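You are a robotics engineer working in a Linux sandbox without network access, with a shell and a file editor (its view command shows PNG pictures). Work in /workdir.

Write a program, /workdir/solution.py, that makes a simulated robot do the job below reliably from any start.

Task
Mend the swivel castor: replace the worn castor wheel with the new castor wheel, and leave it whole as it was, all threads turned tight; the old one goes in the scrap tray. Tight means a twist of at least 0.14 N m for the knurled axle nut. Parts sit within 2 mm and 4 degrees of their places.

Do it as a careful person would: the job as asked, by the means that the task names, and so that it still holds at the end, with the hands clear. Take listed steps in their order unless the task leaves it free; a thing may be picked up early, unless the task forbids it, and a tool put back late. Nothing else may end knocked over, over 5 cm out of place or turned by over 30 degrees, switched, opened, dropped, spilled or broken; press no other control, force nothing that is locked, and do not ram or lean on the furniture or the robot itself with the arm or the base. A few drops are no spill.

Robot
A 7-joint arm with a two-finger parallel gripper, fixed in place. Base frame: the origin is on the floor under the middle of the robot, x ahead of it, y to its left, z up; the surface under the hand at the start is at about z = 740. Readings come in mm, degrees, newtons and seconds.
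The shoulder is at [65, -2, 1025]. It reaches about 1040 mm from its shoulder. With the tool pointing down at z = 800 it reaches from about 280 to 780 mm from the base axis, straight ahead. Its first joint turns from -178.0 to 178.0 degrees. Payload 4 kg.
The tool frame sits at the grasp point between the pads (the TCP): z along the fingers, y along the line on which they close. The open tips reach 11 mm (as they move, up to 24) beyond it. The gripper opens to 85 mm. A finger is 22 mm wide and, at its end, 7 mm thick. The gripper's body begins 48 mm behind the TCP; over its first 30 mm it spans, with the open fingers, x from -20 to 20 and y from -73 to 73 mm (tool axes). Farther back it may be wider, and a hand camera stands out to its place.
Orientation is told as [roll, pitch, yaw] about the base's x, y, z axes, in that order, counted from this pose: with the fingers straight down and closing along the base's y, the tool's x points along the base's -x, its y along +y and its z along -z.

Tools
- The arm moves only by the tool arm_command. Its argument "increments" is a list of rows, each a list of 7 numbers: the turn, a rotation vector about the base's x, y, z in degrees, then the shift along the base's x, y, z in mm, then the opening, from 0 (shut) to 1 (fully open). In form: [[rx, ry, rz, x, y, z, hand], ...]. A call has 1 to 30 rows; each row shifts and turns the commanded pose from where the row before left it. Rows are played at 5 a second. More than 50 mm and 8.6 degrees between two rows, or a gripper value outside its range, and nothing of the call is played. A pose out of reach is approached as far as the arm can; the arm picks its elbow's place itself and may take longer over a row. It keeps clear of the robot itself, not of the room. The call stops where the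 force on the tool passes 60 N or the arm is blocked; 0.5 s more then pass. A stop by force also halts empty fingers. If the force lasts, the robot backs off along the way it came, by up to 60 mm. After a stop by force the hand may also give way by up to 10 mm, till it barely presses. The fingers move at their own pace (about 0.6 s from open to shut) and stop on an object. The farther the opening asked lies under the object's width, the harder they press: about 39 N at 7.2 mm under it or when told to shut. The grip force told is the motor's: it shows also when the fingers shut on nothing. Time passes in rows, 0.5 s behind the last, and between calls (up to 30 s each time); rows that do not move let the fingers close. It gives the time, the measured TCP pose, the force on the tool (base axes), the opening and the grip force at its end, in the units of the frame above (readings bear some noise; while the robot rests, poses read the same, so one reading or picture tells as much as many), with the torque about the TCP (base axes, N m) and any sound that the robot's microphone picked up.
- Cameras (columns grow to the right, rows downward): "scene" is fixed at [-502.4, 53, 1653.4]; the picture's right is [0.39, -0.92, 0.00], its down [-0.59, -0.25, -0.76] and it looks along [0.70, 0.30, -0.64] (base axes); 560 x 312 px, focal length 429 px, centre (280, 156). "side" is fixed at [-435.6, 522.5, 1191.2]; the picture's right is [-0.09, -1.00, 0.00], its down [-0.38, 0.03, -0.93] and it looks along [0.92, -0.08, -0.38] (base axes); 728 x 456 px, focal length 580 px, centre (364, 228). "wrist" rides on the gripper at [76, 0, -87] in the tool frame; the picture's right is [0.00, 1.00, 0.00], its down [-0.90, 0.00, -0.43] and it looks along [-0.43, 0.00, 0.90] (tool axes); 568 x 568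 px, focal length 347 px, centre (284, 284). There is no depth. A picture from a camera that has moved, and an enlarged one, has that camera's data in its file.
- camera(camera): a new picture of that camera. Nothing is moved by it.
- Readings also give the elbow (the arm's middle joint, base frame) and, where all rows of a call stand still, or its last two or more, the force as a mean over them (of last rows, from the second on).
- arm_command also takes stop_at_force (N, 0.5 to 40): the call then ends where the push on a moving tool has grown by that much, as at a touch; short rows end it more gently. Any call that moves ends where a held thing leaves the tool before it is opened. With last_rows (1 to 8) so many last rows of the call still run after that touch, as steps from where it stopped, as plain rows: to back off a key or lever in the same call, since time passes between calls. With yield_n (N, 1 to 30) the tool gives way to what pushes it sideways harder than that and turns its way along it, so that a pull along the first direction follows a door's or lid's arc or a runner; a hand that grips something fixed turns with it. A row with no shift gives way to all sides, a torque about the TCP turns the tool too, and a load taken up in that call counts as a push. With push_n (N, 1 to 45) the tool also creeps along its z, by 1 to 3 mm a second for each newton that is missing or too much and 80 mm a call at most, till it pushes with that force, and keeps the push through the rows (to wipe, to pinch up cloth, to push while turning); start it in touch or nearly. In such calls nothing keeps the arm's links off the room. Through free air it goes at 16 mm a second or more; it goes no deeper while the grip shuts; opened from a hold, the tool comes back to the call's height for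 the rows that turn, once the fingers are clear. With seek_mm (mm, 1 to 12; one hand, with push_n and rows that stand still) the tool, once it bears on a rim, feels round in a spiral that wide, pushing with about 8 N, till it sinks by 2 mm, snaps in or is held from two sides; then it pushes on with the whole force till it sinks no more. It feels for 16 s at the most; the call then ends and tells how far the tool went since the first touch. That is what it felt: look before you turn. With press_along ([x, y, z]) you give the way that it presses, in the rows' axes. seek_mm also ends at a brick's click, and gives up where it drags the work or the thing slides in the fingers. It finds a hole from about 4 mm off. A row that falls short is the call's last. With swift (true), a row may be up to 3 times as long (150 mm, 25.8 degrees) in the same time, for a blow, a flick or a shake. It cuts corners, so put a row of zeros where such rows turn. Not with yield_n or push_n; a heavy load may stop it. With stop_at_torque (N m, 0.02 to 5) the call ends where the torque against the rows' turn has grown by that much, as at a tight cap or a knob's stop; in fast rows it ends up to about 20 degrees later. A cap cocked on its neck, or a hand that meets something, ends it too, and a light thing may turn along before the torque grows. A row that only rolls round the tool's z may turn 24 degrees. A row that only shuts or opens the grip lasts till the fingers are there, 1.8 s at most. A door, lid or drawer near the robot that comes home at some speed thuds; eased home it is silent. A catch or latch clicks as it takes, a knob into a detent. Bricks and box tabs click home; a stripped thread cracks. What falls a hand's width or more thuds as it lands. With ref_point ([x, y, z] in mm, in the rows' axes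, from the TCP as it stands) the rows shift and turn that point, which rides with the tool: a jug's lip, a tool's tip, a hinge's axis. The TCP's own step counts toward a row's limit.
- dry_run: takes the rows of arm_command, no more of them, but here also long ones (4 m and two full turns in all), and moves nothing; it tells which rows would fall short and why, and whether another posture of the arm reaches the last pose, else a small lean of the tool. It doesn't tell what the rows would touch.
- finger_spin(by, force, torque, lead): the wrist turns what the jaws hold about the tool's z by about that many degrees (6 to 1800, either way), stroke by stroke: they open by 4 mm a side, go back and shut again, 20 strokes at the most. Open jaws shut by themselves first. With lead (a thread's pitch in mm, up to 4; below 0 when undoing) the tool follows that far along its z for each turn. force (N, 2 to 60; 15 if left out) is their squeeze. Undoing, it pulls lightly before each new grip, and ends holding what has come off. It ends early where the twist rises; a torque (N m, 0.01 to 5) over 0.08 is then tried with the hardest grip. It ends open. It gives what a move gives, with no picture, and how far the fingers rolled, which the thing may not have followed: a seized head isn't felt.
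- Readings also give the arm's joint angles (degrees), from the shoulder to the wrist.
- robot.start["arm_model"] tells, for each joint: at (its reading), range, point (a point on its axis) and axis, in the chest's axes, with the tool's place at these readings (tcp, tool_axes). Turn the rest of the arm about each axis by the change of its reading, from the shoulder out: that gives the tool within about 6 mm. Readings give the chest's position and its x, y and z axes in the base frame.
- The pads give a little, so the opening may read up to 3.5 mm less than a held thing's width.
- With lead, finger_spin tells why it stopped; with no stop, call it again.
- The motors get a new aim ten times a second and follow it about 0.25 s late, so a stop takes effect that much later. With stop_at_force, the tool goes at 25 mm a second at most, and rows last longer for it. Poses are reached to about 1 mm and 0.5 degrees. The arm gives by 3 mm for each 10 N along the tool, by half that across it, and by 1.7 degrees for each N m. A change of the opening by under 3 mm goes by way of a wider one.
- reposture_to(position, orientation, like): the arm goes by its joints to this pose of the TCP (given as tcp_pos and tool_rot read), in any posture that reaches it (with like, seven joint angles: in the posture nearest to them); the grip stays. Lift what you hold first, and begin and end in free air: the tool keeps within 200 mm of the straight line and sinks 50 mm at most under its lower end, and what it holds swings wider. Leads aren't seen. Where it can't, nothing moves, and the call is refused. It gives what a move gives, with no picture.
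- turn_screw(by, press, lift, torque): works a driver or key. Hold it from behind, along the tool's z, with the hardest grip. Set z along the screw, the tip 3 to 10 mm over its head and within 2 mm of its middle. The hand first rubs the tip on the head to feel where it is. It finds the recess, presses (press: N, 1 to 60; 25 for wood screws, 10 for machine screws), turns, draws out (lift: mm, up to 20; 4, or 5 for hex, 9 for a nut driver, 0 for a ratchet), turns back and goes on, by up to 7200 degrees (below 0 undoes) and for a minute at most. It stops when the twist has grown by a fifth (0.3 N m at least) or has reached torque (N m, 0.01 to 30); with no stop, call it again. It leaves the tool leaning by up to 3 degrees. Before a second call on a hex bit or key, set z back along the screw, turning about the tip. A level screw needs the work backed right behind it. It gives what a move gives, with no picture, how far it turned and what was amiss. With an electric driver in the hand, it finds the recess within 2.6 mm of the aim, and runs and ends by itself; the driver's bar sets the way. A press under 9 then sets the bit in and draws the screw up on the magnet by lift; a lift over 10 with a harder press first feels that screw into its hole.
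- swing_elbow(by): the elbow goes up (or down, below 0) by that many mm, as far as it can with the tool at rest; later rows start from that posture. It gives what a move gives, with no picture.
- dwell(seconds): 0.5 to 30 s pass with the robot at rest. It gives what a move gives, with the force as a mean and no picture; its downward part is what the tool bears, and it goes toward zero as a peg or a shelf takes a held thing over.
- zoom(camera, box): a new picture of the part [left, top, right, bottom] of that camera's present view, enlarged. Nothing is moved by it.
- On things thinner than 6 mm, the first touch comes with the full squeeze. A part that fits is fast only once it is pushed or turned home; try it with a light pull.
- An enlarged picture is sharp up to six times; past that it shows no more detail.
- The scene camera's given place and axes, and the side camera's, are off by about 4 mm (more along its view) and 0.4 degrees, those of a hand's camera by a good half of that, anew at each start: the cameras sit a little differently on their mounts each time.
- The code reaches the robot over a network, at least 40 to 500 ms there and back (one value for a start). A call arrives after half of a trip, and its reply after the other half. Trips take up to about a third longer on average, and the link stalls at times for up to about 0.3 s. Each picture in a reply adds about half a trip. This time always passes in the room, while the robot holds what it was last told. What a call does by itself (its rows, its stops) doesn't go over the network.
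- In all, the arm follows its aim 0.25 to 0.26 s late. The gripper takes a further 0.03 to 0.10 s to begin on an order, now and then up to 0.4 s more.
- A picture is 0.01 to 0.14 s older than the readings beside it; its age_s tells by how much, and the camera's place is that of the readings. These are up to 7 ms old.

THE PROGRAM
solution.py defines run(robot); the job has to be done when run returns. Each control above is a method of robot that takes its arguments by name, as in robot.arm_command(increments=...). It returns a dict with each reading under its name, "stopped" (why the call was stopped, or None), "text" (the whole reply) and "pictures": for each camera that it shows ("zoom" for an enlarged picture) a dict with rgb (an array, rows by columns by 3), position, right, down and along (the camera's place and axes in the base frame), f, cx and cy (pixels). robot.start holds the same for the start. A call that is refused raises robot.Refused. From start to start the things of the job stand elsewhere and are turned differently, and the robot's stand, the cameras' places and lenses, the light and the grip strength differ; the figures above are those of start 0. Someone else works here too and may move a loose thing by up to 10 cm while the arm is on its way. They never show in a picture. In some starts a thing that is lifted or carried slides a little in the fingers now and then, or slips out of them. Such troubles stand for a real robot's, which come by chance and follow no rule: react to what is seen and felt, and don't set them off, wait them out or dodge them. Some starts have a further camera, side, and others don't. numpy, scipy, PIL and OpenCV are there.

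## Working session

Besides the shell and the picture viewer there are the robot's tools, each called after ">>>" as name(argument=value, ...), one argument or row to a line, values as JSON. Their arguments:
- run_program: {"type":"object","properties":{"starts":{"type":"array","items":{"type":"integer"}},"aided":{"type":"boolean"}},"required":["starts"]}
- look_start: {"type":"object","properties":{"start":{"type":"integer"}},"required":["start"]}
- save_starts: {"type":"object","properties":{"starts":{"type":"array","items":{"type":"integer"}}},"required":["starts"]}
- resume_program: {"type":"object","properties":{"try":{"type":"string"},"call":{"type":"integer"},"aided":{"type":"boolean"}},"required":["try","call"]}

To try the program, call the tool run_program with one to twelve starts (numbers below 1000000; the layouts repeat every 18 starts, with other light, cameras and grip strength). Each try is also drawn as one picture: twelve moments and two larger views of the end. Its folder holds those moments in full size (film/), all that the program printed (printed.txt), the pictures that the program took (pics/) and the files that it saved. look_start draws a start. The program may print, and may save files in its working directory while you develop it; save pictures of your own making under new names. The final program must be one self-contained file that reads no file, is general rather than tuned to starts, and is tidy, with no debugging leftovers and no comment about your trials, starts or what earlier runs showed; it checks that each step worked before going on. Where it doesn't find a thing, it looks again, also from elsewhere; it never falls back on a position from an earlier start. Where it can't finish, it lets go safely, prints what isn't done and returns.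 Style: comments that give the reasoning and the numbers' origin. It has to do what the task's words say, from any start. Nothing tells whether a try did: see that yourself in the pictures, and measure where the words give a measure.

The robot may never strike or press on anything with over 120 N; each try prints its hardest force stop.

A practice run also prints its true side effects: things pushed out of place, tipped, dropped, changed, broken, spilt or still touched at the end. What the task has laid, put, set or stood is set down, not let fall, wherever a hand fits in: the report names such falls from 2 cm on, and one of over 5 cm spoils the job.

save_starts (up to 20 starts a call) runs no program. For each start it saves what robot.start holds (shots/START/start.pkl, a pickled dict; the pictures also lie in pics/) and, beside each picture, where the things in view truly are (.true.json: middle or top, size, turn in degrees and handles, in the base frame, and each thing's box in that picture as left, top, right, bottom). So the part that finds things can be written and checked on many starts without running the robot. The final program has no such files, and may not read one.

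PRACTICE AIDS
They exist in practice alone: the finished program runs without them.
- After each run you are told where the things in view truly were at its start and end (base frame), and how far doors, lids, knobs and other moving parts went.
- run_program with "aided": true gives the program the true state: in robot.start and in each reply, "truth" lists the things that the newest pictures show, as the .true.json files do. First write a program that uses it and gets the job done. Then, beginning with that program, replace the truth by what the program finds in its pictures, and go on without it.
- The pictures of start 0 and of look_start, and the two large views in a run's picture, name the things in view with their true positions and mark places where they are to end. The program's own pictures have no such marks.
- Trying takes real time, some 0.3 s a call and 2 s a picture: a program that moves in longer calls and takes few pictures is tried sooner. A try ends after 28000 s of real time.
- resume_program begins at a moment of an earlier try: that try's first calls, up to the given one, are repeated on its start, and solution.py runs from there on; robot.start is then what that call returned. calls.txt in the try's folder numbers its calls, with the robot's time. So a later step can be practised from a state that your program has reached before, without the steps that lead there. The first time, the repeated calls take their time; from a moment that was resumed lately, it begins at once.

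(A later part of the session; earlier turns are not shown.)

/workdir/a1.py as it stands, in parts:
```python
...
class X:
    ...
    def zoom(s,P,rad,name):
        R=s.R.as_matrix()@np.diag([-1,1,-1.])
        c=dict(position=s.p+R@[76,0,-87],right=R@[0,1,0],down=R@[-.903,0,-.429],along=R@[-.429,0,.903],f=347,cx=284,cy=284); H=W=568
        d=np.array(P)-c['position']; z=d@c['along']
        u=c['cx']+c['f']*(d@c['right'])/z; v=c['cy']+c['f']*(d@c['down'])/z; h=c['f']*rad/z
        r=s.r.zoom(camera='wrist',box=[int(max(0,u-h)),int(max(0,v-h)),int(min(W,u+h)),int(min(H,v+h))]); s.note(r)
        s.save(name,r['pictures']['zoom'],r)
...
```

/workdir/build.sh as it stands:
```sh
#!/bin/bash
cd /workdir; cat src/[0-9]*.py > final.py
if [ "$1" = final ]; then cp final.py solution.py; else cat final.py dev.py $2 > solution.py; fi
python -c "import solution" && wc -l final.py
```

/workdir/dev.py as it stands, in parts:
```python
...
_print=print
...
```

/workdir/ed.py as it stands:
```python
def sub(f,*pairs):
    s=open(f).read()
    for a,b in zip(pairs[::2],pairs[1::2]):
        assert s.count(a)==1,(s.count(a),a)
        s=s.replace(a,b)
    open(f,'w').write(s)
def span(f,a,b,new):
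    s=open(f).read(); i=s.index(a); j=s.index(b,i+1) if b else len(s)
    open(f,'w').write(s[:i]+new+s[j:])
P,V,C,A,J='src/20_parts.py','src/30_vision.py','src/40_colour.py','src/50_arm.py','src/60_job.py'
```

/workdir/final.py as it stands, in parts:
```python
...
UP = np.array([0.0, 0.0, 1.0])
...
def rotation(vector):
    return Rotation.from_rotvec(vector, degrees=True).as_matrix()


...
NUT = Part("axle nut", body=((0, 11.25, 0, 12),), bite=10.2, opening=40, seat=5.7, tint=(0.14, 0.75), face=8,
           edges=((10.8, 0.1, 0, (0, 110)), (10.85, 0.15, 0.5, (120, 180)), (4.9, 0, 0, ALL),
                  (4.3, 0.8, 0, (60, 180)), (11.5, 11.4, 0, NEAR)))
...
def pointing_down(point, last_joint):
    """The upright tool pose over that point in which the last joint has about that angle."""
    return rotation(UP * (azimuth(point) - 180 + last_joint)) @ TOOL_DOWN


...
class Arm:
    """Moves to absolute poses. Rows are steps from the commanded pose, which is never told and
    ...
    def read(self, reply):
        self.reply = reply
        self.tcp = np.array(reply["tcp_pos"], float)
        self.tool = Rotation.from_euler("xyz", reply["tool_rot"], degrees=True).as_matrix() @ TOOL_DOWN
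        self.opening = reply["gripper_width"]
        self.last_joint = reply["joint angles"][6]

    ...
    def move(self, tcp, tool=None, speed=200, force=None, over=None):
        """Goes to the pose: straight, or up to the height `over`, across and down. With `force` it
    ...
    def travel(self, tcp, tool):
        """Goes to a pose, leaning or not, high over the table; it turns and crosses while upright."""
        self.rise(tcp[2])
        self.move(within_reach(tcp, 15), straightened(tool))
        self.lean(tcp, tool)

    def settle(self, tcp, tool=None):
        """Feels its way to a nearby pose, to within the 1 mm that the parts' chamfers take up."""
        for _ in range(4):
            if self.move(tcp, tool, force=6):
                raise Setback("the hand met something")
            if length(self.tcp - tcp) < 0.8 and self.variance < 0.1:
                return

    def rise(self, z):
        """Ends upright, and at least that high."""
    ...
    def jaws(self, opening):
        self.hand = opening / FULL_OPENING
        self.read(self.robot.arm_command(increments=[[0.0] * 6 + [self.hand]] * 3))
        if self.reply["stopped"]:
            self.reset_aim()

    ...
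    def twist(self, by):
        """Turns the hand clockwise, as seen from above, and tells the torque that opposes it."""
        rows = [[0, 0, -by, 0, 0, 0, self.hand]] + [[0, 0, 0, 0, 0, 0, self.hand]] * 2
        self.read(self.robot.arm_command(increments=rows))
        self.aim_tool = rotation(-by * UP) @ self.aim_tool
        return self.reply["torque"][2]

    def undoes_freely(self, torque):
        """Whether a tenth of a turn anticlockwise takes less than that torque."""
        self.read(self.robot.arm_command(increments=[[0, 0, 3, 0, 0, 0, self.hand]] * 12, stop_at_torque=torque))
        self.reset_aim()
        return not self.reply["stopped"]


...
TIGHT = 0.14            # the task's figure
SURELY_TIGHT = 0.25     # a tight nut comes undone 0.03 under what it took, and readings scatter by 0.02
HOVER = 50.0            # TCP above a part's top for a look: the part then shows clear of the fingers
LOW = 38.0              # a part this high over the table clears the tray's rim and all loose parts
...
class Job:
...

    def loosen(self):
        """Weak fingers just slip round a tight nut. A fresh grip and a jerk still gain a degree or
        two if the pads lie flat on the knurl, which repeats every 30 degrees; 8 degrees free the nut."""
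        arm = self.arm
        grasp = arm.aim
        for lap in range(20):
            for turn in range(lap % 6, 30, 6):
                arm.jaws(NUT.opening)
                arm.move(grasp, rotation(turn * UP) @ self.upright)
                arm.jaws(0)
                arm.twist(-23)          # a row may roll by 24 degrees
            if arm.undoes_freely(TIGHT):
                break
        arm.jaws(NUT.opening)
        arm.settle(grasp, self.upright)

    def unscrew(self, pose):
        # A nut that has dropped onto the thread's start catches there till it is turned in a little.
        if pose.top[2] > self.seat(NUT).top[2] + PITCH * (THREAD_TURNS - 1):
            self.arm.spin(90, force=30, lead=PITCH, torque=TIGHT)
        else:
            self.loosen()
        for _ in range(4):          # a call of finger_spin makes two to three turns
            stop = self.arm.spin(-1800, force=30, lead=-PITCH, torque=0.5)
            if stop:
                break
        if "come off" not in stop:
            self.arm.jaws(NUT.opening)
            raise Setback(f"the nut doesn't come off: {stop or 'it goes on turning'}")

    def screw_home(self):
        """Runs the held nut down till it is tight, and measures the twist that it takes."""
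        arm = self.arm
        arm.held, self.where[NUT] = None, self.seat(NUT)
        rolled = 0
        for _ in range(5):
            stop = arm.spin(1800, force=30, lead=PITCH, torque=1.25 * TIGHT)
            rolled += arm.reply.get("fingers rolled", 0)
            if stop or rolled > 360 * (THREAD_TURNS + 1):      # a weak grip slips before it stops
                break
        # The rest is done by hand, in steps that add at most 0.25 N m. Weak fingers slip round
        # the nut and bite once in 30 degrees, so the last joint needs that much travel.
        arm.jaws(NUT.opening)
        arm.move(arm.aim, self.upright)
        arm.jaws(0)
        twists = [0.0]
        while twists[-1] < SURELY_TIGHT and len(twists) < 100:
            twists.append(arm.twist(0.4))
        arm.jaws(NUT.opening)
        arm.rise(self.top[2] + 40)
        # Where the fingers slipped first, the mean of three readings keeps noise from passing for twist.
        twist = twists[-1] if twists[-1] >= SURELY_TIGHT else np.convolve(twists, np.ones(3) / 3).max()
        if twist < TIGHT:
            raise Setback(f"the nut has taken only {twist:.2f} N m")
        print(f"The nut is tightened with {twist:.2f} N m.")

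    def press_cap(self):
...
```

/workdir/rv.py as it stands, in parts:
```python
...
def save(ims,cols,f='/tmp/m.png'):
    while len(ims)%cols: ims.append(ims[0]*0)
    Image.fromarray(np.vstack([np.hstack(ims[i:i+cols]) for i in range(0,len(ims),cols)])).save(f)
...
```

>>> run_program(
  starts=[4001,4002,4003,4004,4005,4006,4007,4008,4009,4010,4011,4012],
  aided=false,
)

```text
start 4001: the program ran to its end; ended at 1025 s after 455 calls; force stops 0; side effects: none; picture: runs/049_start4001/film.png
truly, at the start (base frame, mm): new castor wheel middle [501.0, 125.0, 754.0], turned -60.0 degrees; thread guard middle [580.0, 0.0, 803.0], turned -90.0 degrees; hub cap middle [580.0, 0.0, 817.0], turned -90.0 degrees; worn castor wheel middle [580.0, 0.0, 783.0], turned -90.0 degrees; castor scrap top [678.0, -229.0, 744.0], turned -104.0 degrees
truly, at the end (base frame, mm): new castor wheel middle [580.0, 0.0, 783.0], turned -60.0 degrees; thread guard middle [580.0, 1.0, 803.0], turned -75.0 degrees; hub cap middle [580.0, 0.0, 817.0], turned -90.0 degrees; worn castor wheel middle [677.0, -227.0, 758.0], turned -90.0 degrees; castor scrap top [678.0, -229.0, 744.0], turned -104.0 degrees; castor leaflet middle [844.0, 127.0, 873.0], turned -93.0 degrees; scrap tray middle [678.0, -229.0, 756.0], turned -104.0 degrees; purple gift box middle [580.0, 355.0, 757.0], turned -90.0 degrees
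The nut is tightened with 0.27 N m.
The castor is mended and the worn wheel is in the scrap tray.

start 4002: the program ran to its end; ended at 907 s after 418 calls; force stops 0; side effects: none; picture: runs/049_start4002/film.png
truly, at the start (base frame, mm): new castor wheel middle [534.0, 93.0, 754.0], turned -93.0 degrees; thread guard middle [630.0, -50.0, 803.0], turned -90.0 degrees; hub cap middle [630.0, -50.0, 817.0], turned -90.0 degrees; worn castor wheel middle [630.0, -50.0, 783.0], turned -90.0 degrees; castor scrap top [600.0, -264.0, 744.0], turned -87.0 degrees; scrap tray middle [600.0, -264.0, 756.0], turned -87.0 degrees
truly, at the end (base frame, mm): new castor wheel middle [629.0, -50.0, 783.0], turned -93.0 degrees; thread guard middle [631.0, -49.0, 803.0], turned -89.0 degrees; hub cap middle [630.0, -50.0, 817.0], turned -89.0 degrees; worn castor wheel middle [600.0, -258.0, 758.0], turned -90.0 degrees; castor scrap top [599.0, -263.0, 744.0], turned -87.0 degrees; scrap tray middle [599.0, -263.0, 756.0], turned -87.0 degrees; castor leaflet middle [929.0, -49.0, 873.0], turned -87.0 degrees; purple gift box middle [630.0, 305.0, 757.0], turned -90.0 degrees
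The nut is tightened with 0.25 N m.
The castor is mended and the worn wheel is in the scrap tray.

start 4003: the program ran to its end; ended at 977 s after 420 calls; force stops 0; side effects: none; picture: runs/049_start4003/film.png
truly, at the start (base frame, mm): new castor wheel middle [438.0, -3.0, 754.0], turned 66.0 degrees; thread guard middle [580.0, 0.0, 803.0], turned -90.0 degrees; hub cap middle [580.0, 0.0, 817.0], turned -90.0 degrees; worn castor wheel middle [580.0, 0.0, 783.0], turned -90.0 degrees; castor scrap top [645.0, -256.0, 744.0], turned -91.0 degrees; purple gift box middle [580.0, 355.0, 757.0], turned -90.0 degrees; pink gift box middle [508.0, 555.0, 757.0], turned -90.0 degrees
truly, at the end (base frame, mm): new castor wheel middle [580.0, 0.0, 783.0], turned 71.0 degrees; thread guard middle [579.0, 0.0, 803.0], turned -90.0 degrees; hub cap middle [580.0, 0.0, 817.0], turned -90.0 degrees; worn castor wheel middle [645.0, -248.0, 758.0], turned -90.0 degrees; castor scrap top [645.0, -256.0, 744.0], turned -91.0 degrees; castor leaflet middle [875.0, -51.0, 873.0], turned -87.0 degrees; scrap tray middle [645.0, -256.0, 756.0], turned -91.0 degrees; purple gift box middle [580.0, 355.0, 757.0], turned -90.0 degrees
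The nut is tightened with 0.27 N m.
The castor is mended and the worn wheel is in the scrap tray.

start 4004: the program ran to its end; ended at 939 s after 366 calls; force stops 0; side effects: none; picture: runs/049_start4004/film.png
truly, at the start (base frame, mm): new castor wheel middle [309.0, 571.0, 754.0], turned -97.0 degrees; thread guard middle [410.0, 481.0, 803.0], turned -45.0 degrees; hub cap middle [410.0, 481.0, 817.0], turned -45.0 degrees; worn castor wheel middle [410.0, 481.0, 783.0], turned -45.0 degrees; castor scrap top [615.0, 339.0, 744.0], turned -51.0 degrees; scrap tray middle [615.0, 339.0, 756.0], turned -51.0 degrees
truly, at the end (base frame, mm): new castor wheel middle [410.0, 480.0, 783.0], turned -97.0 degrees; thread guard middle [410.0, 481.0, 803.0], turned -49.0 degrees; hub cap middle [410.0, 481.0, 817.0], turned -46.0 degrees; worn castor wheel middle [611.0, 345.0, 758.0], turned -46.0 degrees; castor scrap top [615.0, 339.0, 744.0], turned -51.0 degrees; castor leaflet middle [631.0, 655.0, 873.0], turned -45.0 degrees; scrap tray middle [615.0, 339.0, 756.0], turned -51.0 degrees; purple gift box middle [159.0, 732.0, 757.0], turned -45.0 degrees
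The nut is tightened with 0.25 N m.
The castor is mended and the worn wheel is in the scrap tray.

start 4005: the program ran to its end; ended at 967 s after 421 calls; force stops 0; side effects: none; picture: runs/049_start4005/film.png
truly, at the start (base frame, mm): new castor wheel middle [568.0, 202.0, 754.0], turned -103.0 degrees; thread guard middle [580.0, 50.0, 803.0], turned -90.0 degrees; hub cap middle [580.0, 50.0, 817.0], turned -90.0 degrees; worn castor wheel middle [580.0, 50.0, 783.0], turned -90.0 degrees; castor scrap top [638.0, -133.0, 744.0], turned -96.0 degrees; scrap tray middle [638.0, -133.0, 756.0], turned -96.0 degrees
truly, at the end (base frame, mm): new castor wheel middle [580.0, 50.0, 783.0], turned -103.0 degrees; thread guard middle [580.0, 51.0, 803.0], turned -97.0 degrees; hub cap middle [580.0, 50.0, 817.0], turned -90.0 degrees; worn castor wheel middle [638.0, -128.0, 758.0], turned -90.0 degrees; castor scrap top [638.0, -133.0, 744.0], turned -96.0 degrees; scrap tray middle [638.0, -133.0, 756.0], turned -96.0 degrees; castor leaflet middle [882.0, 62.0, 873.0], turned -94.0 degrees; purple gift box middle [580.0, 405.0, 757.0], turned -90.0 degrees
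Trying to take off the bearing: the bearing has left the fingers.
The nut is tightened with 0.25 N m.
The castor is mended and the worn wheel is in the scrap tray.

start 4006: the program ran to its end; ended at 1063 s after 397 calls; force stops 0; side effects: none; picture: runs/049_start4006/film.png
truly, at the start (base frame, mm): new castor wheel middle [226.0, 527.0, 754.0], turned 110.0 degrees; thread guard middle [410.0, 481.0, 803.0], turned -45.0 degrees; hub cap middle [410.0, 481.0, 817.0], turned -45.0 degrees; worn castor wheel middle [410.0, 481.0, 783.0], turned -45.0 degrees; castor scrap top [615.0, 363.0, 744.0], turned -54.0 degrees; scrap tray middle [615.0, 363.0, 756.0], turned -54.0 degrees
truly, at the end (base frame, mm): new castor wheel middle [411.0, 481.0, 783.0], turned 110.0 degrees; thread guard middle [410.0, 481.0, 803.0], turned -46.0 degrees; hub cap middle [410.0, 481.0, 817.0], turned -46.0 degrees; worn castor wheel middle [612.0, 365.0, 758.0], turned -45.0 degrees; castor scrap top [615.0, 363.0, 744.0], turned -54.0 degrees; scrap tray middle [615.0, 363.0, 756.0], turned -54.0 degrees; castor leaflet middle [684.0, 633.0, 873.0], turned -51.0 degrees; purple gift box middle [159.0, 732.0, 757.0], turned -45.0 degrees
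The nut is tightened with 0.25 N m.
The castor is mended and the worn wheel is in the scrap tray.

start 4007: the program ran to its end; ended at 1294 s after 593 calls; force stops 0; side effects: none; picture: runs/049_start4007/film.png
truly, at the start (base frame, mm): new castor wheel middle [619.0, 137.0, 754.0], turned 28.0 degrees; thread guard middle [630.0, 0.0, 803.0], turned -90.0 degrees; hub cap middle [630.0, 0.0, 817.0], turned -90.0 degrees; worn castor wheel middle [630.0, 0.0, 783.0], turned -90.0 degrees; castor scrap top [659.0, -221.0, 744.0], turned -102.0 degrees; scrap tray middle [659.0, -221.0, 756.0], turned -102.0 degrees
truly, at the end (base frame, mm): new castor wheel middle [630.0, 0.0, 783.0], turned 28.0 degrees; thread guard middle [630.0, 1.0, 803.0], turned -90.0 degrees; hub cap middle [630.0, 0.0, 817.0], turned -90.0 degrees; worn castor wheel middle [660.0, -216.0, 758.0], turned -90.0 degrees; castor scrap top [659.0, -221.0, 744.0], turned -102.0 degrees; castor leaflet middle [906.0, -2.0, 873.0], turned -91.0 degrees; scrap tray middle [659.0, -221.0, 756.0], turned -102.0 degrees; purple gift box middle [630.0, 355.0, 757.0], turned -90.0 degrees
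The nut is tightened with 0.19 N m.
Trying to fit the hub cap: the cap stands 1.1 mm too high.
The castor is mended and the worn wheel is in the scrap tray.

start 4008: the program ran to its end; ended at 1179 s after 559 calls; force stops 0; side effects: none; picture: runs/049_start4008/film.png
truly, at the start (base frame, mm): new castor wheel middle [642.0, 100.0, 754.0], turned 166.0 degrees; thread guard middle [680.0, -50.0, 803.0], turned -90.0 degrees; hub cap middle [680.0, -50.0, 817.0], turned -90.0 degrees; worn castor wheel middle [680.0, -50.0, 783.0], turned -90.0 degrees; castor scrap top [649.0, -251.0, 744.0], turned -100.0 degrees; scrap tray middle [649.0, -251.0, 756.0], turned -100.0 degrees
truly, at the end (base frame, mm): new castor wheel middle [681.0, -49.0, 783.0], turned 166.0 degrees; thread guard middle [680.0, -50.0, 803.0], turned -90.0 degrees; hub cap middle [680.0, -50.0, 817.0], turned -89.0 degrees; worn castor wheel middle [647.0, -247.0, 758.0], turned -89.0 degrees; castor scrap top [648.0, -251.0, 744.0], turned -100.0 degrees; scrap tray middle [648.0, -251.0, 756.0], turned -100.0 degrees; castor leaflet middle [984.0, -31.0, 873.0], turned -89.0 degrees; purple gift box middle [680.0, 305.0, 757.0], turned -90.0 degrees
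Trying to put the worn wheel in the scrap tray: the worn wheel has left the fingers.
The nut is tightened with 0.25 N m.
The castor is mended and the worn wheel is in the scrap tray.

start 4009: the program ran to its end; ended at 1021 s after 385 calls; force stops 0; side effects: none; picture: runs/049_start4009/film.png
truly, at the start (base frame, mm): new castor wheel middle [612.0, 202.0, 754.0], turned -72.0 degrees; thread guard middle [630.0, 50.0, 803.0], turned -90.0 degrees; hub cap middle [630.0, 50.0, 817.0], turned -90.0 degrees; worn castor wheel middle [630.0, 50.0, 783.0], turned -90.0 degrees; castor scrap top [728.0, -164.0, 744.0], turned -73.0 degrees
truly, at the end (base frame, mm): new castor wheel middle [630.0, 50.0, 783.0], turned -72.0 degrees; thread guard middle [630.0, 51.0, 803.0], turned -90.0 degrees; hub cap middle [630.0, 50.0, 817.0], turned -91.0 degrees; worn castor wheel middle [724.0, -157.0, 758.0], turned -90.0 degrees; castor scrap top [727.0, -164.0, 744.0], turned -73.0 degrees; scrap tray middle [727.0, -164.0, 756.0], turned -73.0 degrees; castor leaflet middle [943.0, 80.0, 873.0], turned -92.0 degrees; purple gift box middle [630.0, 405.0, 757.0], turned -90.0 degrees
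The nut is tightened with 0.26 N m.
The castor is mended and the worn wheel is in the scrap tray.

start 4010: the program ran to its end; ended at 912 s after 410 calls; force stops 0; side effects: none; picture: runs/049_start4010/film.png
truly, at the start (base frame, mm): new castor wheel middle [643.0, 105.0, 754.0], turned 49.0 degrees; thread guard middle [630.0, -50.0, 803.0], turned -90.0 degrees; hub cap middle [630.0, -50.0, 817.0], turned -90.0 degrees; worn castor wheel middle [630.0, -50.0, 783.0], turned -90.0 degrees; castor scrap top [682.0, -250.0, 744.0], turned -65.0 degrees; scrap tray middle [682.0, -250.0, 756.0], turned -65.0 degrees
truly, at the end (base frame, mm): new castor wheel middle [630.0, -49.0, 783.0], turned 50.0 degrees; thread guard middle [631.0, -50.0, 803.0], turned -89.0 degrees; hub cap middle [630.0, -50.0, 817.0], turned -89.0 degrees; worn castor wheel middle [680.0, -245.0, 758.0], turned -90.0 degrees; castor scrap top [682.0, -250.0, 744.0], turned -65.0 degrees; scrap tray middle [682.0, -250.0, 756.0], turned -65.0 degrees; castor leaflet middle [926.0, -16.0, 873.0], turned -88.0 degrees; purple gift box middle [630.0, 305.0, 757.0], turned -90.0 degrees
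Trying to take off the thread guard: the thread guard came to rest 28 mm off its height.
Trying to take off the bearing: the bearing came to rest 28 mm off its height.
The nut is tightened with 0.28 N m.
The castor is mended and the worn wheel is in the scrap tray.

start 4011: the program ran to its end; ended at 1110 s after 442 calls; force stops 0; side effects: none; picture: runs/049_start4011/film.png
truly, at the start (base frame, mm): new castor wheel middle [589.0, 210.0, 754.0], turned 6.0 degrees; thread guard middle [630.0, 50.0, 803.0], turned -90.0 degrees; hub cap middle [630.0, 50.0, 817.0], turned -90.0 degrees; worn castor wheel middle [630.0, 50.0, 783.0], turned -90.0 degrees; castor scrap top [692.0, -189.0, 744.0], turned -93.0 degrees
truly, at the end (base frame, mm): new castor wheel middle [630.0, 50.0, 783.0], turned 6.0 degrees; thread guard middle [629.0, 51.0, 803.0], turned -90.0 degrees; hub cap middle [630.0, 50.0, 817.0], turned -91.0 degrees; worn castor wheel middle [693.0, -182.0, 758.0], turned -90.0 degrees; castor leaflet middle [877.0, 156.0, 873.0], turned -87.0 degrees; scrap tray middle [692.0, -189.0, 756.0], turned -93.0 degrees; purple gift box middle [630.0, 405.0, 757.0], turned -90.0 degrees
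Trying to fit the bearing: the bearing doesn't sit right in the fingers.
The nut is tightened with 0.26 N m.
The castor is mended and the worn wheel is in the scrap tray.

start 4012: the program ran to its end; ended at 1336 s after 569 calls; force stops 0; side effects: none; picture: runs/049_start4012/film.png
truly, at the start (base frame, mm): new castor wheel middle [551.0, 188.0, 754.0], turned 110.0 degrees; thread guard middle [580.0, 50.0, 803.0], turned -90.0 degrees; hub cap middle [580.0, 50.0, 817.0], turned -90.0 degrees; worn castor wheel middle [580.0, 50.0, 783.0], turned -90.0 degrees; castor scrap top [609.0, -152.0, 744.0], turned -111.0 degrees; scrap tray middle [609.0, -152.0, 756.0], turned -111.0 degrees
truly, at the end (base frame, mm): new castor wheel middle [580.0, 50.0, 783.0], turned 111.0 degrees; thread guard middle [580.0, 50.0, 803.0], turned -93.0 degrees; hub cap middle [580.0, 50.0, 817.0], turned -90.0 degrees; worn castor wheel middle [610.0, -150.0, 758.0], turned -90.0 degrees; castor scrap top [609.0, -152.0, 744.0], turned -111.0 degrees; scrap tray middle [609.0, -152.0, 756.0], turned -111.0 degrees; castor leaflet middle [859.0, 156.0, 873.0], turned -84.0 degrees; purple gift box middle [580.0, 405.0, 757.0], turned -90.0 degrees
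Trying to fit the axle nut: the axle nut has left the fingers.
Trying to fit the axle nut: the axle nut has left the fingers.
The nut is tightened with 0.25 N m.
The castor is mended and the worn wheel is in the scrap tray.
```

```bash
cd /workdir; ls runs/049_start4007; ls runs/049_start4007/film; head -5 runs/049_start4007/calls.txt | cut -c1-300; tail -75 runs/049_start4007/calls.txt | cut -c1-160 | head -50; python - <<'E'
from PIL import Image
ims=[Image.open(f'runs/049_start{n}/film.png').crop((760,600,1160,1000)) for n in range(4001,4013)]
M=Image.new('RGB',(1600,1200))
for i,m in enumerate(ims): M.paste(m,((i%4)*400,(i//4)*400))
M.save('/tmp/ends.png')
E
```

```text
calls.txt
film
film.png
pics
printed.txt
solution.py
00_0s.png
01_34s.png
02_70s.png
03_108s.png
04_165s.png
05_227s.png
06_315s.png
07_531s.png
08_758s.png
09_946s.png
10_1128s.png
11_1294s.png
1 1.3 s arm_command
2 2.7 s dwell
3 3.1 s camera
4 4.7 s dwell
5 5.0 s zoom
519 1185.3 s arm_command
520 1186.7 s arm_command
521 1188.1 s arm_command
522 1189.5 s arm_command
523 1191.0 s arm_command
524 1192.5 s arm_command
525 1193.9 s arm_command
526 1195.3 s arm_command
527 1196.7 s arm_command
528 1198.2 s arm_command
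529 1199.6 s arm_command
530 1201.1 s arm_command
531 1202.5 s arm_command
532 1204.0 s arm_command
533 1205.6 s arm_command
534 1206.7 s arm_command
535 1207.7 s arm_command
536 1209.0 s dwell
537 1210.4 s dwell
538 1210.7 s zoom
539 1213.8 s arm_command
540 1216.9 s arm_command
541 1218.2 s dwell
542 1219.5 s dwell
543 1219.8 s zoom
544 1222.1 s arm_command
545 1223.4 s dwell
546 1223.7 s zoom
547 1225.9 s arm_command
548 1227.0 s arm_command
549 1228.0 s arm_command
550 1229.7 s arm_command
551 1231.1 s arm_command
552 1235.2 s arm_command
553 1236.5 s dwell
554 1236.9 s zoom
555 1238.5 s arm_command
556 1239.5 s arm_command
557 1241.7 s arm_command
558 1244.2 s arm_command
559 1245.9 s arm_command
560 1246.9 s arm_command
561 1247.9 s arm_command
562 1249.7 s arm_command
563 1252.7 s arm_command
564 1253.7 s arm_command
565 1254.7 s arm_command
566 1256.2 s arm_command
567 1257.5 s dwell
568 1257.9 s zoom
```

View /tmp/ends.png

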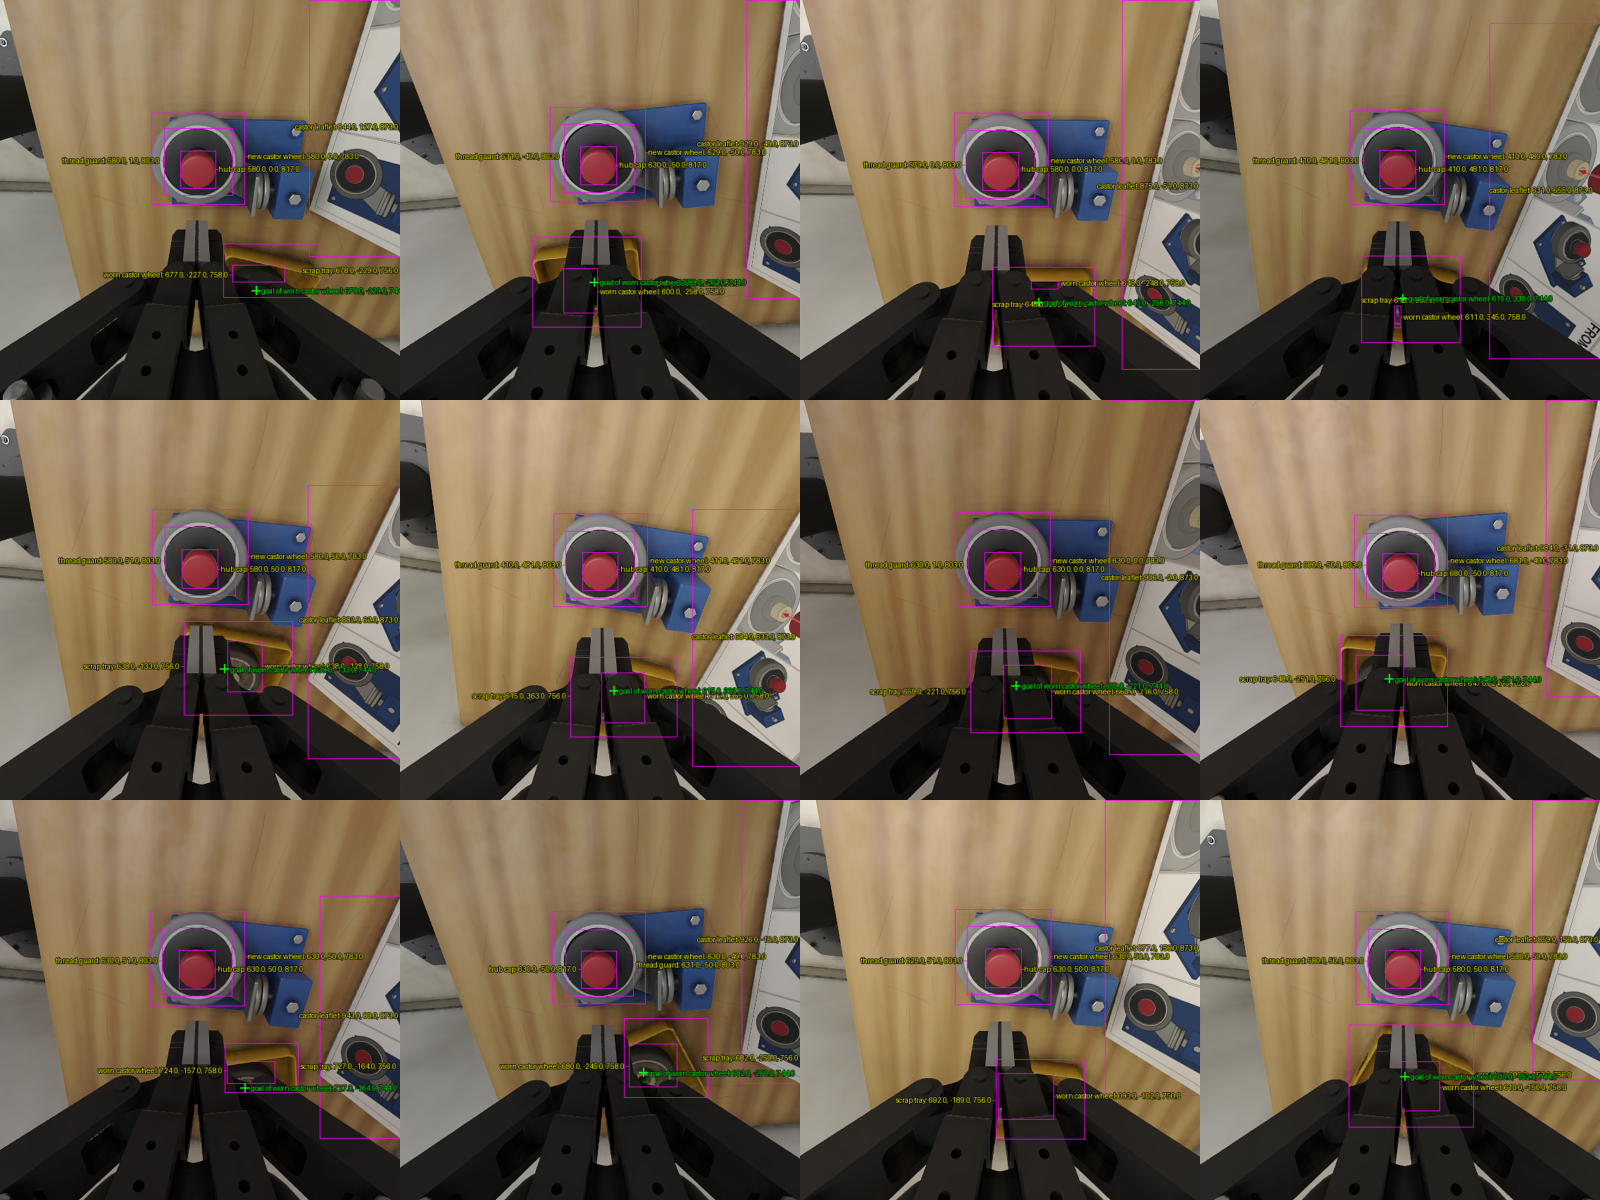

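View /workdir/runs/049_start4010/film.png

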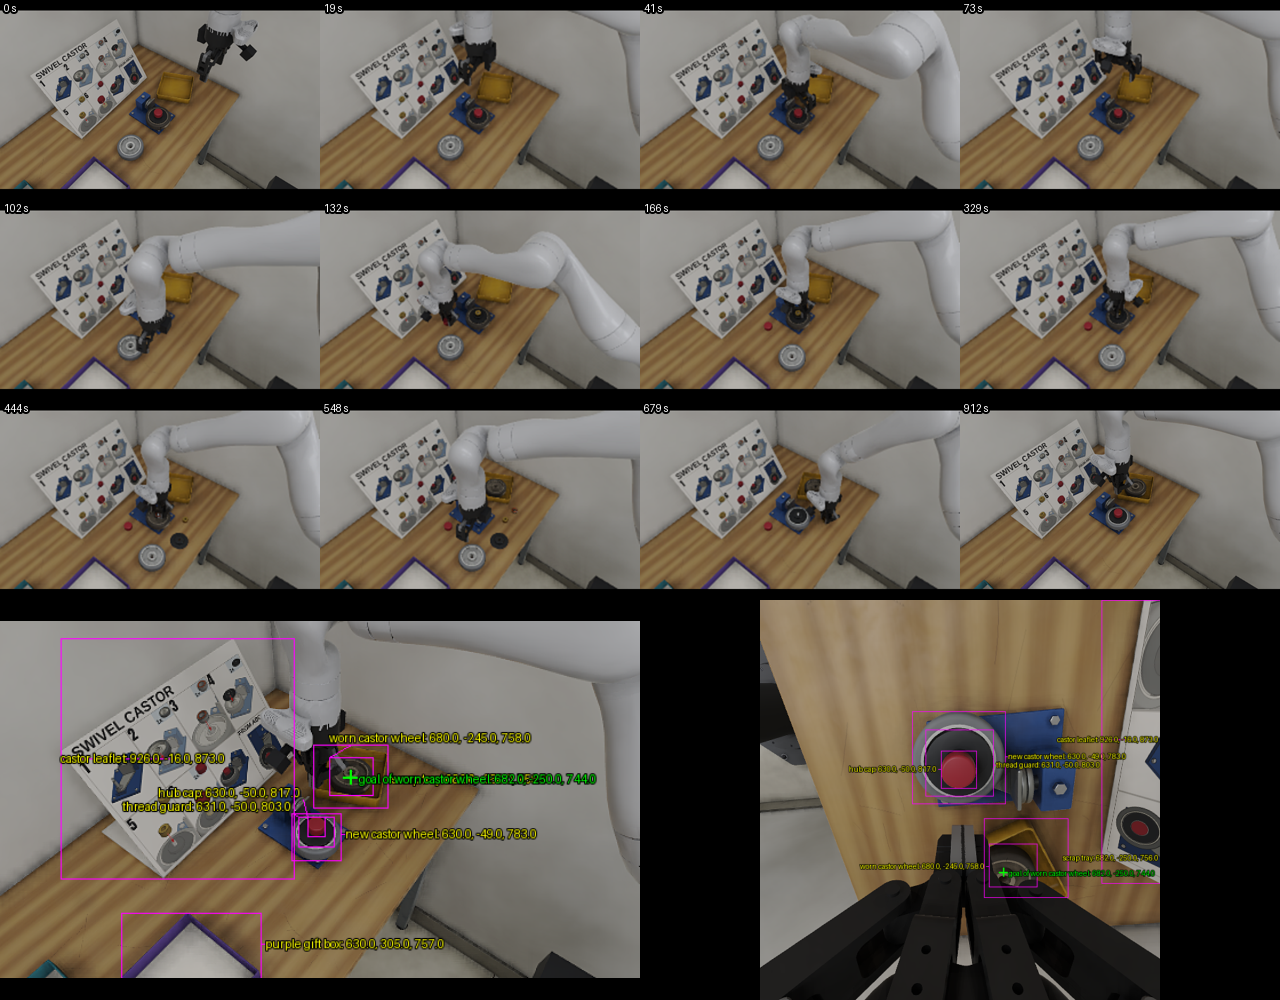

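```bash
cd /workdir && cat exp.py; grep -n finger_spin runs/049_start4007/calls.txt; grep -n finger_spin runs/048_start2000/calls.txt; sed -n 100,135p runs/049_start4007/calls.txt | tr '\n' ';'; tail -30 runs/047*/printed.txt | cut -c1-300
```

```text
def run(robot):
    arm=Arm(robot); arm.jaws(0)
    def nut():
        t=[t for t in robot.zoom(camera='wrist',box=[234,300,334,400])['truth'] if 'nut' in t['name']][0]; return int(t['yaw'])
    n0=nut()
    def T(by):
        arm.twist(by); o=[arm.reply['torque'][2]]+[robot.dwell(seconds=0.5)['torque'][2] for i in range(2)]
        return '%.0f/%d:%d'%(arm.reply['tool_rot'][2]-y0,nut()-n0,round(100*np.mean(o)))
    y0=arm.reply['tool_rot'][2]
    _print('undo',*[T(-1) for i in range(26)],arm.reply['contact_force'])
    _print('do up',*[T(1) for i in range(34)])
236:236 461.4 s finger_spin
237:237 530.9 s finger_spin
238:238 581.3 s finger_spin
427:427 946.0 s finger_spin
428:428 1016.6 s finger_spin
429:429 1053.5 s finger_spin
212:212 433.5 s finger_spin
213:213 501.6 s finger_spin
214:214 552.2 s finger_spin
617:617 1367.6 s finger_spin
618:618 1439.4 s finger_spin
619:619 1476.2 s finger_spin
100 176.3 s dwell;101 176.6 s zoom;102 179.6 s arm_command;103 180.9 s dwell;104 181.2 s zoom;105 183.5 s arm_command;106 184.8 s dwell;107 186.2 s dwell;108 186.5 s zoom;109 188.6 s arm_command;110 189.6 s arm_command;111 190.6 s arm_command;112 191.6 s arm_command;113 193.1 s arm_command;114 194.1 s arm_command;115 195.7 s arm_command;116 197.2 s arm_command;117 198.8 s arm_command;118 200.2 s arm_command;119 201.5 s swing_elbow;120 203.2 s arm_command;121 204.7 s arm_command;122 206.3 s arm_command;123 207.7 s arm_command;124 209.4 s swing_elbow;125 211.2 s arm_command;126 212.7 s arm_command;127 214.4 s arm_command;128 215.8 s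 arm_command;129 217.6 s swing_elbow;130 219.4 s arm_command;131 220.9 s arm_command;132 222.6 s arm_command;133 224.0 s arm_command;134 225.9 s arm_command;135 227.4 s arm_command;undo 0/0:-10 1/0:-5 3/0:-6 4/0:-11 4/0:-12 5/0:-16 6/1:-17 8/1:-19 8/2:-18 10/3:-17 10/4:-18 12/5:-17 12/6:-13 14/7:-8 14/7:-14 16/9:-14 16/10:-13 18/11:-13 18/12:-12 19/12:-11 21/14:-8 21/14:-6 22/16:-8 24/17:-5 24/18:-7 26/19:-4 [2.1, -0.7, 2.7]
do up 25/18:4 24/17:7 23/16:5 22/15:6 21/14:9 20/13:10 19/12:10 18/11:11 17/10:13 16/9:15 15/8:16 14/7:13 13/6:18 12/5:19 11/5:16 10/3:16 9/3:19 8/1:16 7/1:22 6/0:18 5/-1:22 4/-2:21 3/-3:22 2/-4:20 2/-5:23 0/-6:20 -1/-7:24 -2/-7:27 -3/-7:32 -4/-7:34 -4/-7:33 -5/-7:35 -6/-7:38 -7/-7:35
```

```bash
cd /workdir && cat > exp.py <<'E'
def run(robot):
    arm=Arm(robot)
    up=pointing_down(arm.tcp,90)
    def nut():
        t=[t for t in robot.zoom(camera='wrist',box=[234,300,334,400])['truth'] if 'nut' in t['name']][0]; return t['yaw']
    arm.jaws(NUT.opening); grasp=arm.aim; arm.move(grasp,up); _print('after spin',nut(),arm.last_joint)
    arm.jaws(0)
    tw=[arm.twist(0.4) for _ in range(100)]
    _print('slow',np.convolve(tw,np.ones(3)/3).max(),np.convolve(tw,np.ones(7)/7).max(),arm.reply['finger_force'])
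    arm.jaws(NUT.opening); _print('after slow',nut())
    for lap in range(8):
        o=[]
        for turn in range(lap%6,30,6):
            arm.jaws(NUT.opening); arm.move(grasp,rotation(-turn*UP)@up); arm.jaws(0)
            t=arm.twist(23); o.append((t,nut()))
        _print(lap,o)
E
./build.sh dev exp.py
```

```text
1538 final.py
```

>>> resume_program(
  try="049_start4007",
  call=429,
  aided=true,
)

```text
start 4007: the program ran to its end; ended at 1522 s after 329 calls; force stops 0; side effects: castor nut is still touched; picture: runs/050_start4007/film.png
truly, at the start (base frame, mm): new castor wheel middle [619.0, 137.0, 754.0], turned 28.0 degrees; thread guard middle [630.0, 0.0, 803.0], turned -90.0 degrees; hub cap middle [630.0, 0.0, 817.0], turned -90.0 degrees; worn castor wheel middle [630.0, 0.0, 783.0], turned -90.0 degrees; castor scrap top [659.0, -221.0, 744.0], turned -102.0 degrees; scrap tray middle [659.0, -221.0, 756.0], turned -102.0 degrees
truly, at the end (base frame, mm): new castor wheel middle [630.0, 0.0, 783.0], turned 28.0 degrees; thread guard middle [630.0, 1.0, 803.0], turned -90.0 degrees; knurled axle nut middle [630.0, 0.0, 814.0], turned -132.0 degrees; hub cap middle [704.0, 89.0, 749.0], turned -90.0 degrees; worn castor wheel middle [660.0, -216.0, 758.0], turned -90.0 degrees; castor scrap top [659.0, -221.0, 744.0], turned -102.0 degrees; scrap tray middle [659.0, -221.0, 756.0], turned -102.0 degrees; castor leaflet middle [906.0, -2.0, 873.0], turned -91.0 degrees; purple gift box middle [630.0, 355.0, 757.0], turned -90.0 degrees
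after spin -128.0 79.4
slow 0.19999999999999998 0.17857142857142855 20.5
after slow -128.0
0 [(0.02, -128.0), (0.19, -129.0), (0.11, -129.0), (0.08, -129.0), (-0.02, -129.0)]
1 [(0.08, -129.0), (0.12, -129.0), (0.1, -130.0), (0.03, -130.0), (-0.02, -130.0)]
2 [(0.03, -130.0), (0.13, -130.0), (0.1, -131.0), (0.05, -132.0), (-0.04, -132.0)]
3 [(0.11, -132.0), (0.17, -132.0), (0.13, -132.0), (0.04, -132.0), (0.03, -132.0)]
4 [(0.07, -132.0), (0.15, -132.0), (0.07, -132.0), (0.05, -132.0), (0.02, -132.0)]
5 [(0.1, -132.0), (0.15, -132.0), (0.05, -132.0), (0.02, -132.0), (-0.04, -132.0)]
6 [(-0.05, -132.0), (0.07, -132.0), (0.17, -132.0), (0.1, -132.0), (0.01, -132.0)]
7 [(0.05, -132.0), (0.19, -132.0), (0.06, -132.0), (0.08, -132.0), (0.07, -132.0)]
```

```bash
cd /workdir && PYTHONPATH=. python - <<'E'
from ed import *
s=open(J).read()
a=s.index("    def loosen(self):"); b=s.index("    def unscrew(self, pose):")
s=s[:a]+'''    def jerk(self, grasp, by, lap):
        """Weak fingers just slip round a tight nut. A fresh grip and a jerk still gain a degree or
        two if the pads lie flat on the knurl, so a lap goes through the 30 degrees in which that repeats."""
        for turn in range(lap % 6, 30, 6):
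            self.arm.jaws(NUT.opening)
            self.arm.move(grasp, rotation(turn * UP) @ self.upright)
            self.arm.jaws(0)
            self.arm.twist(by)

    def loosen(self):
        arm, grasp = self.arm, self.arm.aim
        for lap in range(20):
            self.jerk(grasp, -JERK, lap)
            if arm.undoes_freely(TIGHT):
                break
        arm.jaws(NUT.opening)
        arm.settle(grasp, self.upright)

'''+s[b:]
a=s.index("        # The rest is done by hand, in steps"); b=s.index("        if twist < TIGHT:")
s=s[:a]+'''        # The rest is done by hand, in steps that add at most 0.25 N m. Weak fingers slip round
        # the nut and bite once in 30 degrees, so the last joint needs that much travel.
        grasp = arm.aim
        arm.jaws(NUT.opening)
        arm.move(grasp, self.upright)
        arm.jaws(0)
        readings, twist = [], 0.0
        while twist < SEATED and len(readings) < 100:
            readings.append(arm.twist(0.4))
            twist = max(twist, sum(readings[-3:]) / 3)          # single readings scatter by 0.02
        if TIGHT <= twist < SEATED:
            for lap in range(6):        # the twist grows by 0.008 a degree, so few degrees are left
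                self.jerk(grasp, JERK, lap)
        arm.jaws(NUT.opening)
        arm.rise(self.top[2] + 40)
'''+s[b:]
s=s.replace("SURELY_TIGHT = 0.25     # a tight nut comes undone 0.03 under what it took, and readings scatter by 0.02\n",
"SEATED = 0.25           # the twist at which the nut meets its seat and turns no further\nJERK = 23.0             # a row may roll by 24 degrees\n")
open(J,'w').write(s)
E
grep -n SURELY src/*; cat > exp.py <<'E'
def run(robot):
    job=Job(robot); arm=job.arm
    job.upright=pointing_down(arm.tcp,90); job.top=np.array([arm.tcp[0],arm.tcp[1],825.8])
    def nut():
        t=[t for t in robot.zoom(camera='wrist',box=[234,300,334,400])['truth'] if 'nut' in t['name']][0]; return t['yaw']
    tw=arm.twist; R=[]; G=[]
    def twist(by):
        if not R: _print('after spin',nut(),arm.reply['finger_force']); G.append(arm.aim)
        R.append(tw(by)); return R[-1]
    arm.twist=twist
    job.screw_home(); _print(R); arm.move(G[0],job.upright); _print('end',nut())
    R[1:]=[]
    for lap in range(2): job.jerk(G[0],JERK,lap)
    arm.jaws(40); _print('after more jerks',nut(),R[1:])
E
./build.sh dev exp.py; awk 'length>120' final.py; for r in 3006 3001; do grep finger_spin runs/048_start$r/calls.txt; done
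```

```text
1544 final.py
159 374.9 s finger_spin
160 443.9 s finger_spin
161 494.4 s finger_spin
362 871.5 s finger_spin
363 942.5 s finger_spin
364 979.4 s finger_spin
144 284.4 s finger_spin
145 352.6 s finger_spin
146 403.0 s finger_spin
330 727.5 s finger_spin
331 798.2 s finger_spin
332 835.4 s finger_spin
```

>>> resume_program(
  try="048_start3006",
  call=363,
  aided=true,
)

```text
start 3006: the program ran to its end; ended at 1098 s after 78 calls; force stops 0; side effects: none; picture: runs/051_start3006/film.png
truly, at the start (base frame, mm): new castor wheel middle [143.0, 557.0, 754.0], turned -125.0 degrees; thread guard middle [300.0, 480.0, 803.0], turned 0.0 degrees; hub cap middle [300.0, 480.0, 817.0], turned 0.0 degrees; worn castor wheel middle [300.0, 480.0, 783.0], turned 0.0 degrees; castor scrap top [507.0, 436.0, 744.0], turned 19.0 degrees; purple gift box middle [-55.0, 480.0, 757.0], turned 0.0 degrees; scrap tray middle [507.0, 436.0, 756.0], turned 19.0 degrees
truly, at the end (base frame, mm): new castor wheel middle [300.0, 479.0, 783.0], turned -125.0 degrees; thread guard middle [300.0, 480.0, 803.0], turned -1.0 degrees; knurled axle nut middle [300.0, 480.0, 814.0], turned -43.0 degrees; hub cap middle [422.0, 538.0, 749.0], turned 0.0 degrees; worn castor wheel middle [502.0, 439.0, 758.0], turned 0.0 degrees; castor scrap top [507.0, 436.0, 744.0], turned 19.0 degrees; scrap tray middle [507.0, 436.0, 756.0], turned 19.0 degrees; castor leaflet middle [407.0, 777.0, 873.0], turned 2.0 degrees; purple gift box middle [-55.0, 480.0, 757.0], turned 0.0 degrees
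after spin -37.0 45.0
The nut is tightened with 0.25 N m.
[0.2, 0.21, 0.19, 0.23, 0.23, 0.24, 0.21, 0.24, 0.21, 0.2, 0.19, 0.25, 0.26, 0.13, 0.23, 0.22, 0.18, 0.2, 0.2, 0.22, 0.25, 0.29]
end -43.0
after more jerks -43.0 [0.05, 0.19, 0.28, 0.37, 0.06, 0.1, 0.18, 0.32, 0.23, 0.06]
```

>>> resume_program(
  try="049_start4007",
  call=428,
  aided=true,
)

```text
start 4007: the program ran to its end; ended at 1505 s after 293 calls; force stops 0; side effects: none; picture: runs/052_start4007/film.png
truly, at the start (base frame, mm): new castor wheel middle [619.0, 137.0, 754.0], turned 28.0 degrees; thread guard middle [630.0, 0.0, 803.0], turned -90.0 degrees; hub cap middle [630.0, 0.0, 817.0], turned -90.0 degrees; worn castor wheel middle [630.0, 0.0, 783.0], turned -90.0 degrees; castor scrap top [659.0, -221.0, 744.0], turned -102.0 degrees; scrap tray middle [659.0, -221.0, 756.0], turned -102.0 degrees
truly, at the end (base frame, mm): new castor wheel middle [630.0, 0.0, 783.0], turned 28.0 degrees; thread guard middle [630.0, 1.0, 803.0], turned -90.0 degrees; knurled axle nut middle [630.0, 0.0, 814.0], turned -131.0 degrees; hub cap middle [704.0, 89.0, 749.0], turned -90.0 degrees; worn castor wheel middle [660.0, -216.0, 758.0], turned -90.0 degrees; castor scrap top [659.0, -221.0, 744.0], turned -102.0 degrees; scrap tray middle [659.0, -221.0, 756.0], turned -102.0 degrees; castor leaflet middle [906.0, -2.0, 873.0], turned -91.0 degrees; purple gift box middle [630.0, 355.0, 757.0], turned -90.0 degrees
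after spin -128.0 20.0
The nut is tightened with 0.22 N m.
[0.01, 0.11, 0.12, 0.18, 0.09, 0.13, 0.15, 0.12, 0.1, 0.16, 0.08, 0.13, 0.1, 0.13, 0.12, 0.07, 0.06, 0.11, 0.12, 0.07, 0.14, 0.09, 0.09, 0.1, 0.08, 0.09, 0.1, 0.05, 0.09, 0.05, 0.05, 0.01, 0.09, 0.02, 0.07, 0.05, 0.09, 0.02, 0.02, 0.02, -0.03, 0.05, 0.01, -0.01, 0.01, -0.02, -0.03, 0.0, -0.04, 0.0, -0.02, 0.01, 0.03, 0.05, 0.06, -0.02, 0.03, 0.1, 0.08, 0.11, 0.13, 0.08, 0.1, 0.09, 0.15, 0.19, 0.18, 0.2, 0.27, 0.19, 0.2, 0.19, 0.13, 0.16, 0.17, 0.18, 0.17, 0.13, 0.1, 0.11, 0.12, 0.17, 0.13, 0.09, 0.11, 0.07, 0.17, 0.17, 0.12, 0.1, 0.11, 0.08, 0.07, 0.1, 0.1, 0.12, 0.08, 0.08, 0.05, 0.08, 0.05, 0.0, 0.08, 0.1, 0.15, -0.02, -0.04, 0.11, 0.16, 0.17, -0.1, 0.0, 0.05, 0.03, 0.16, -0.02, 0.06, 0.12, 0.14, 0.01, 0.0, 0.04, 0.13, 0.11, 0.02, -0.02, 0.08, 0.13, 0.16, 0.04]
end -130.0
after more jerks -131.0 [-0.06, 0.0, 0.08, 0.09, 0.16, -0.03, 0.02, 0.06, 0.17, 0.13]
```

>>> resume_program(
  try="048_start3001",
  call=331,
  aided=true,
)

```text
start 3001: the program ran to its end; ended at 1240 s after 295 calls; force stops 0; side effects: none; picture: runs/053_start3001/film.png
truly, at the start (base frame, mm): new castor wheel middle [612.0, 202.0, 754.0], turned -72.0 degrees; thread guard middle [630.0, 50.0, 803.0], turned -90.0 degrees; hub cap middle [630.0, 50.0, 817.0], turned -90.0 degrees; worn castor wheel middle [630.0, 50.0, 783.0], turned -90.0 degrees; castor scrap top [727.0, -164.0, 744.0], turned -73.0 degrees
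truly, at the end (base frame, mm): new castor wheel middle [630.0, 50.0, 783.0], turned -71.0 degrees; thread guard middle [630.0, 51.0, 803.0], turned -90.0 degrees; knurled axle nut middle [630.0, 50.0, 814.0], turned -160.0 degrees; hub cap middle [703.0, 138.0, 749.0], turned -90.0 degrees; worn castor wheel middle [724.0, -155.0, 758.0], turned -89.0 degrees; castor scrap top [728.0, -164.0, 744.0], turned -73.0 degrees; scrap tray middle [728.0, -164.0, 756.0], turned -73.0 degrees; castor leaflet middle [943.0, 80.0, 873.0], turned -92.0 degrees; purple gift box middle [630.0, 405.0, 757.0], turned -90.0 degrees
after spin -155.0 25.1
The nut is tightened with 0.24 N m.
[0.22, 0.21, 0.22, 0.22, 0.24, 0.22, 0.23, 0.21, 0.16, 0.18, 0.21, 0.24, 0.24, 0.22, 0.21, 0.2, 0.16, 0.18, 0.16, 0.15, 0.12, 0.09, 0.15, 0.16, 0.11, 0.12, 0.12, 0.11, 0.12, 0.13, 0.14, 0.1, 0.1, 0.12, 0.13, 0.15, 0.14, 0.09, 0.11, 0.11, 0.08, 0.08, 0.05, 0.06, 0.1, 0.05, 0.06, 0.07, 0.01, 0.03, 0.0, 0.06, 0.0, 0.05, 0.07, 0.08, 0.07, 0.07, 0.08, 0.08, 0.12, 0.12, 0.12, 0.16, 0.16, 0.16, 0.2, 0.2, 0.11, 0.21, 0.15, 0.27, 0.18, 0.25, 0.18, 0.15, 0.25, 0.26, 0.21, 0.23, 0.23, 0.26, 0.21, 0.25, 0.18, 0.2, 0.21, 0.22, 0.21, 0.16, 0.19, 0.21, 0.21, 0.12, 0.15, 0.21, 0.17, 0.25, 0.22, 0.18, 0.0, 0.03, 0.15, 0.21, 0.04, 0.04, 0.03, 0.14, 0.2, 0.0, 0.03, 0.14, 0.21, 0.13, -0.02, 0.08, 0.15, 0.21, 0.21, 0.02, 0.04, 0.09, 0.18, 0.12, -0.09, 0.05, 0.09, 0.19, -0.01, 0.05]
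end -160.0
after more jerks -160.0 [0.0, 0.01, 0.16, 0.21, 0.07, -0.02, 0.03, 0.09, 0.24, -0.04]
```

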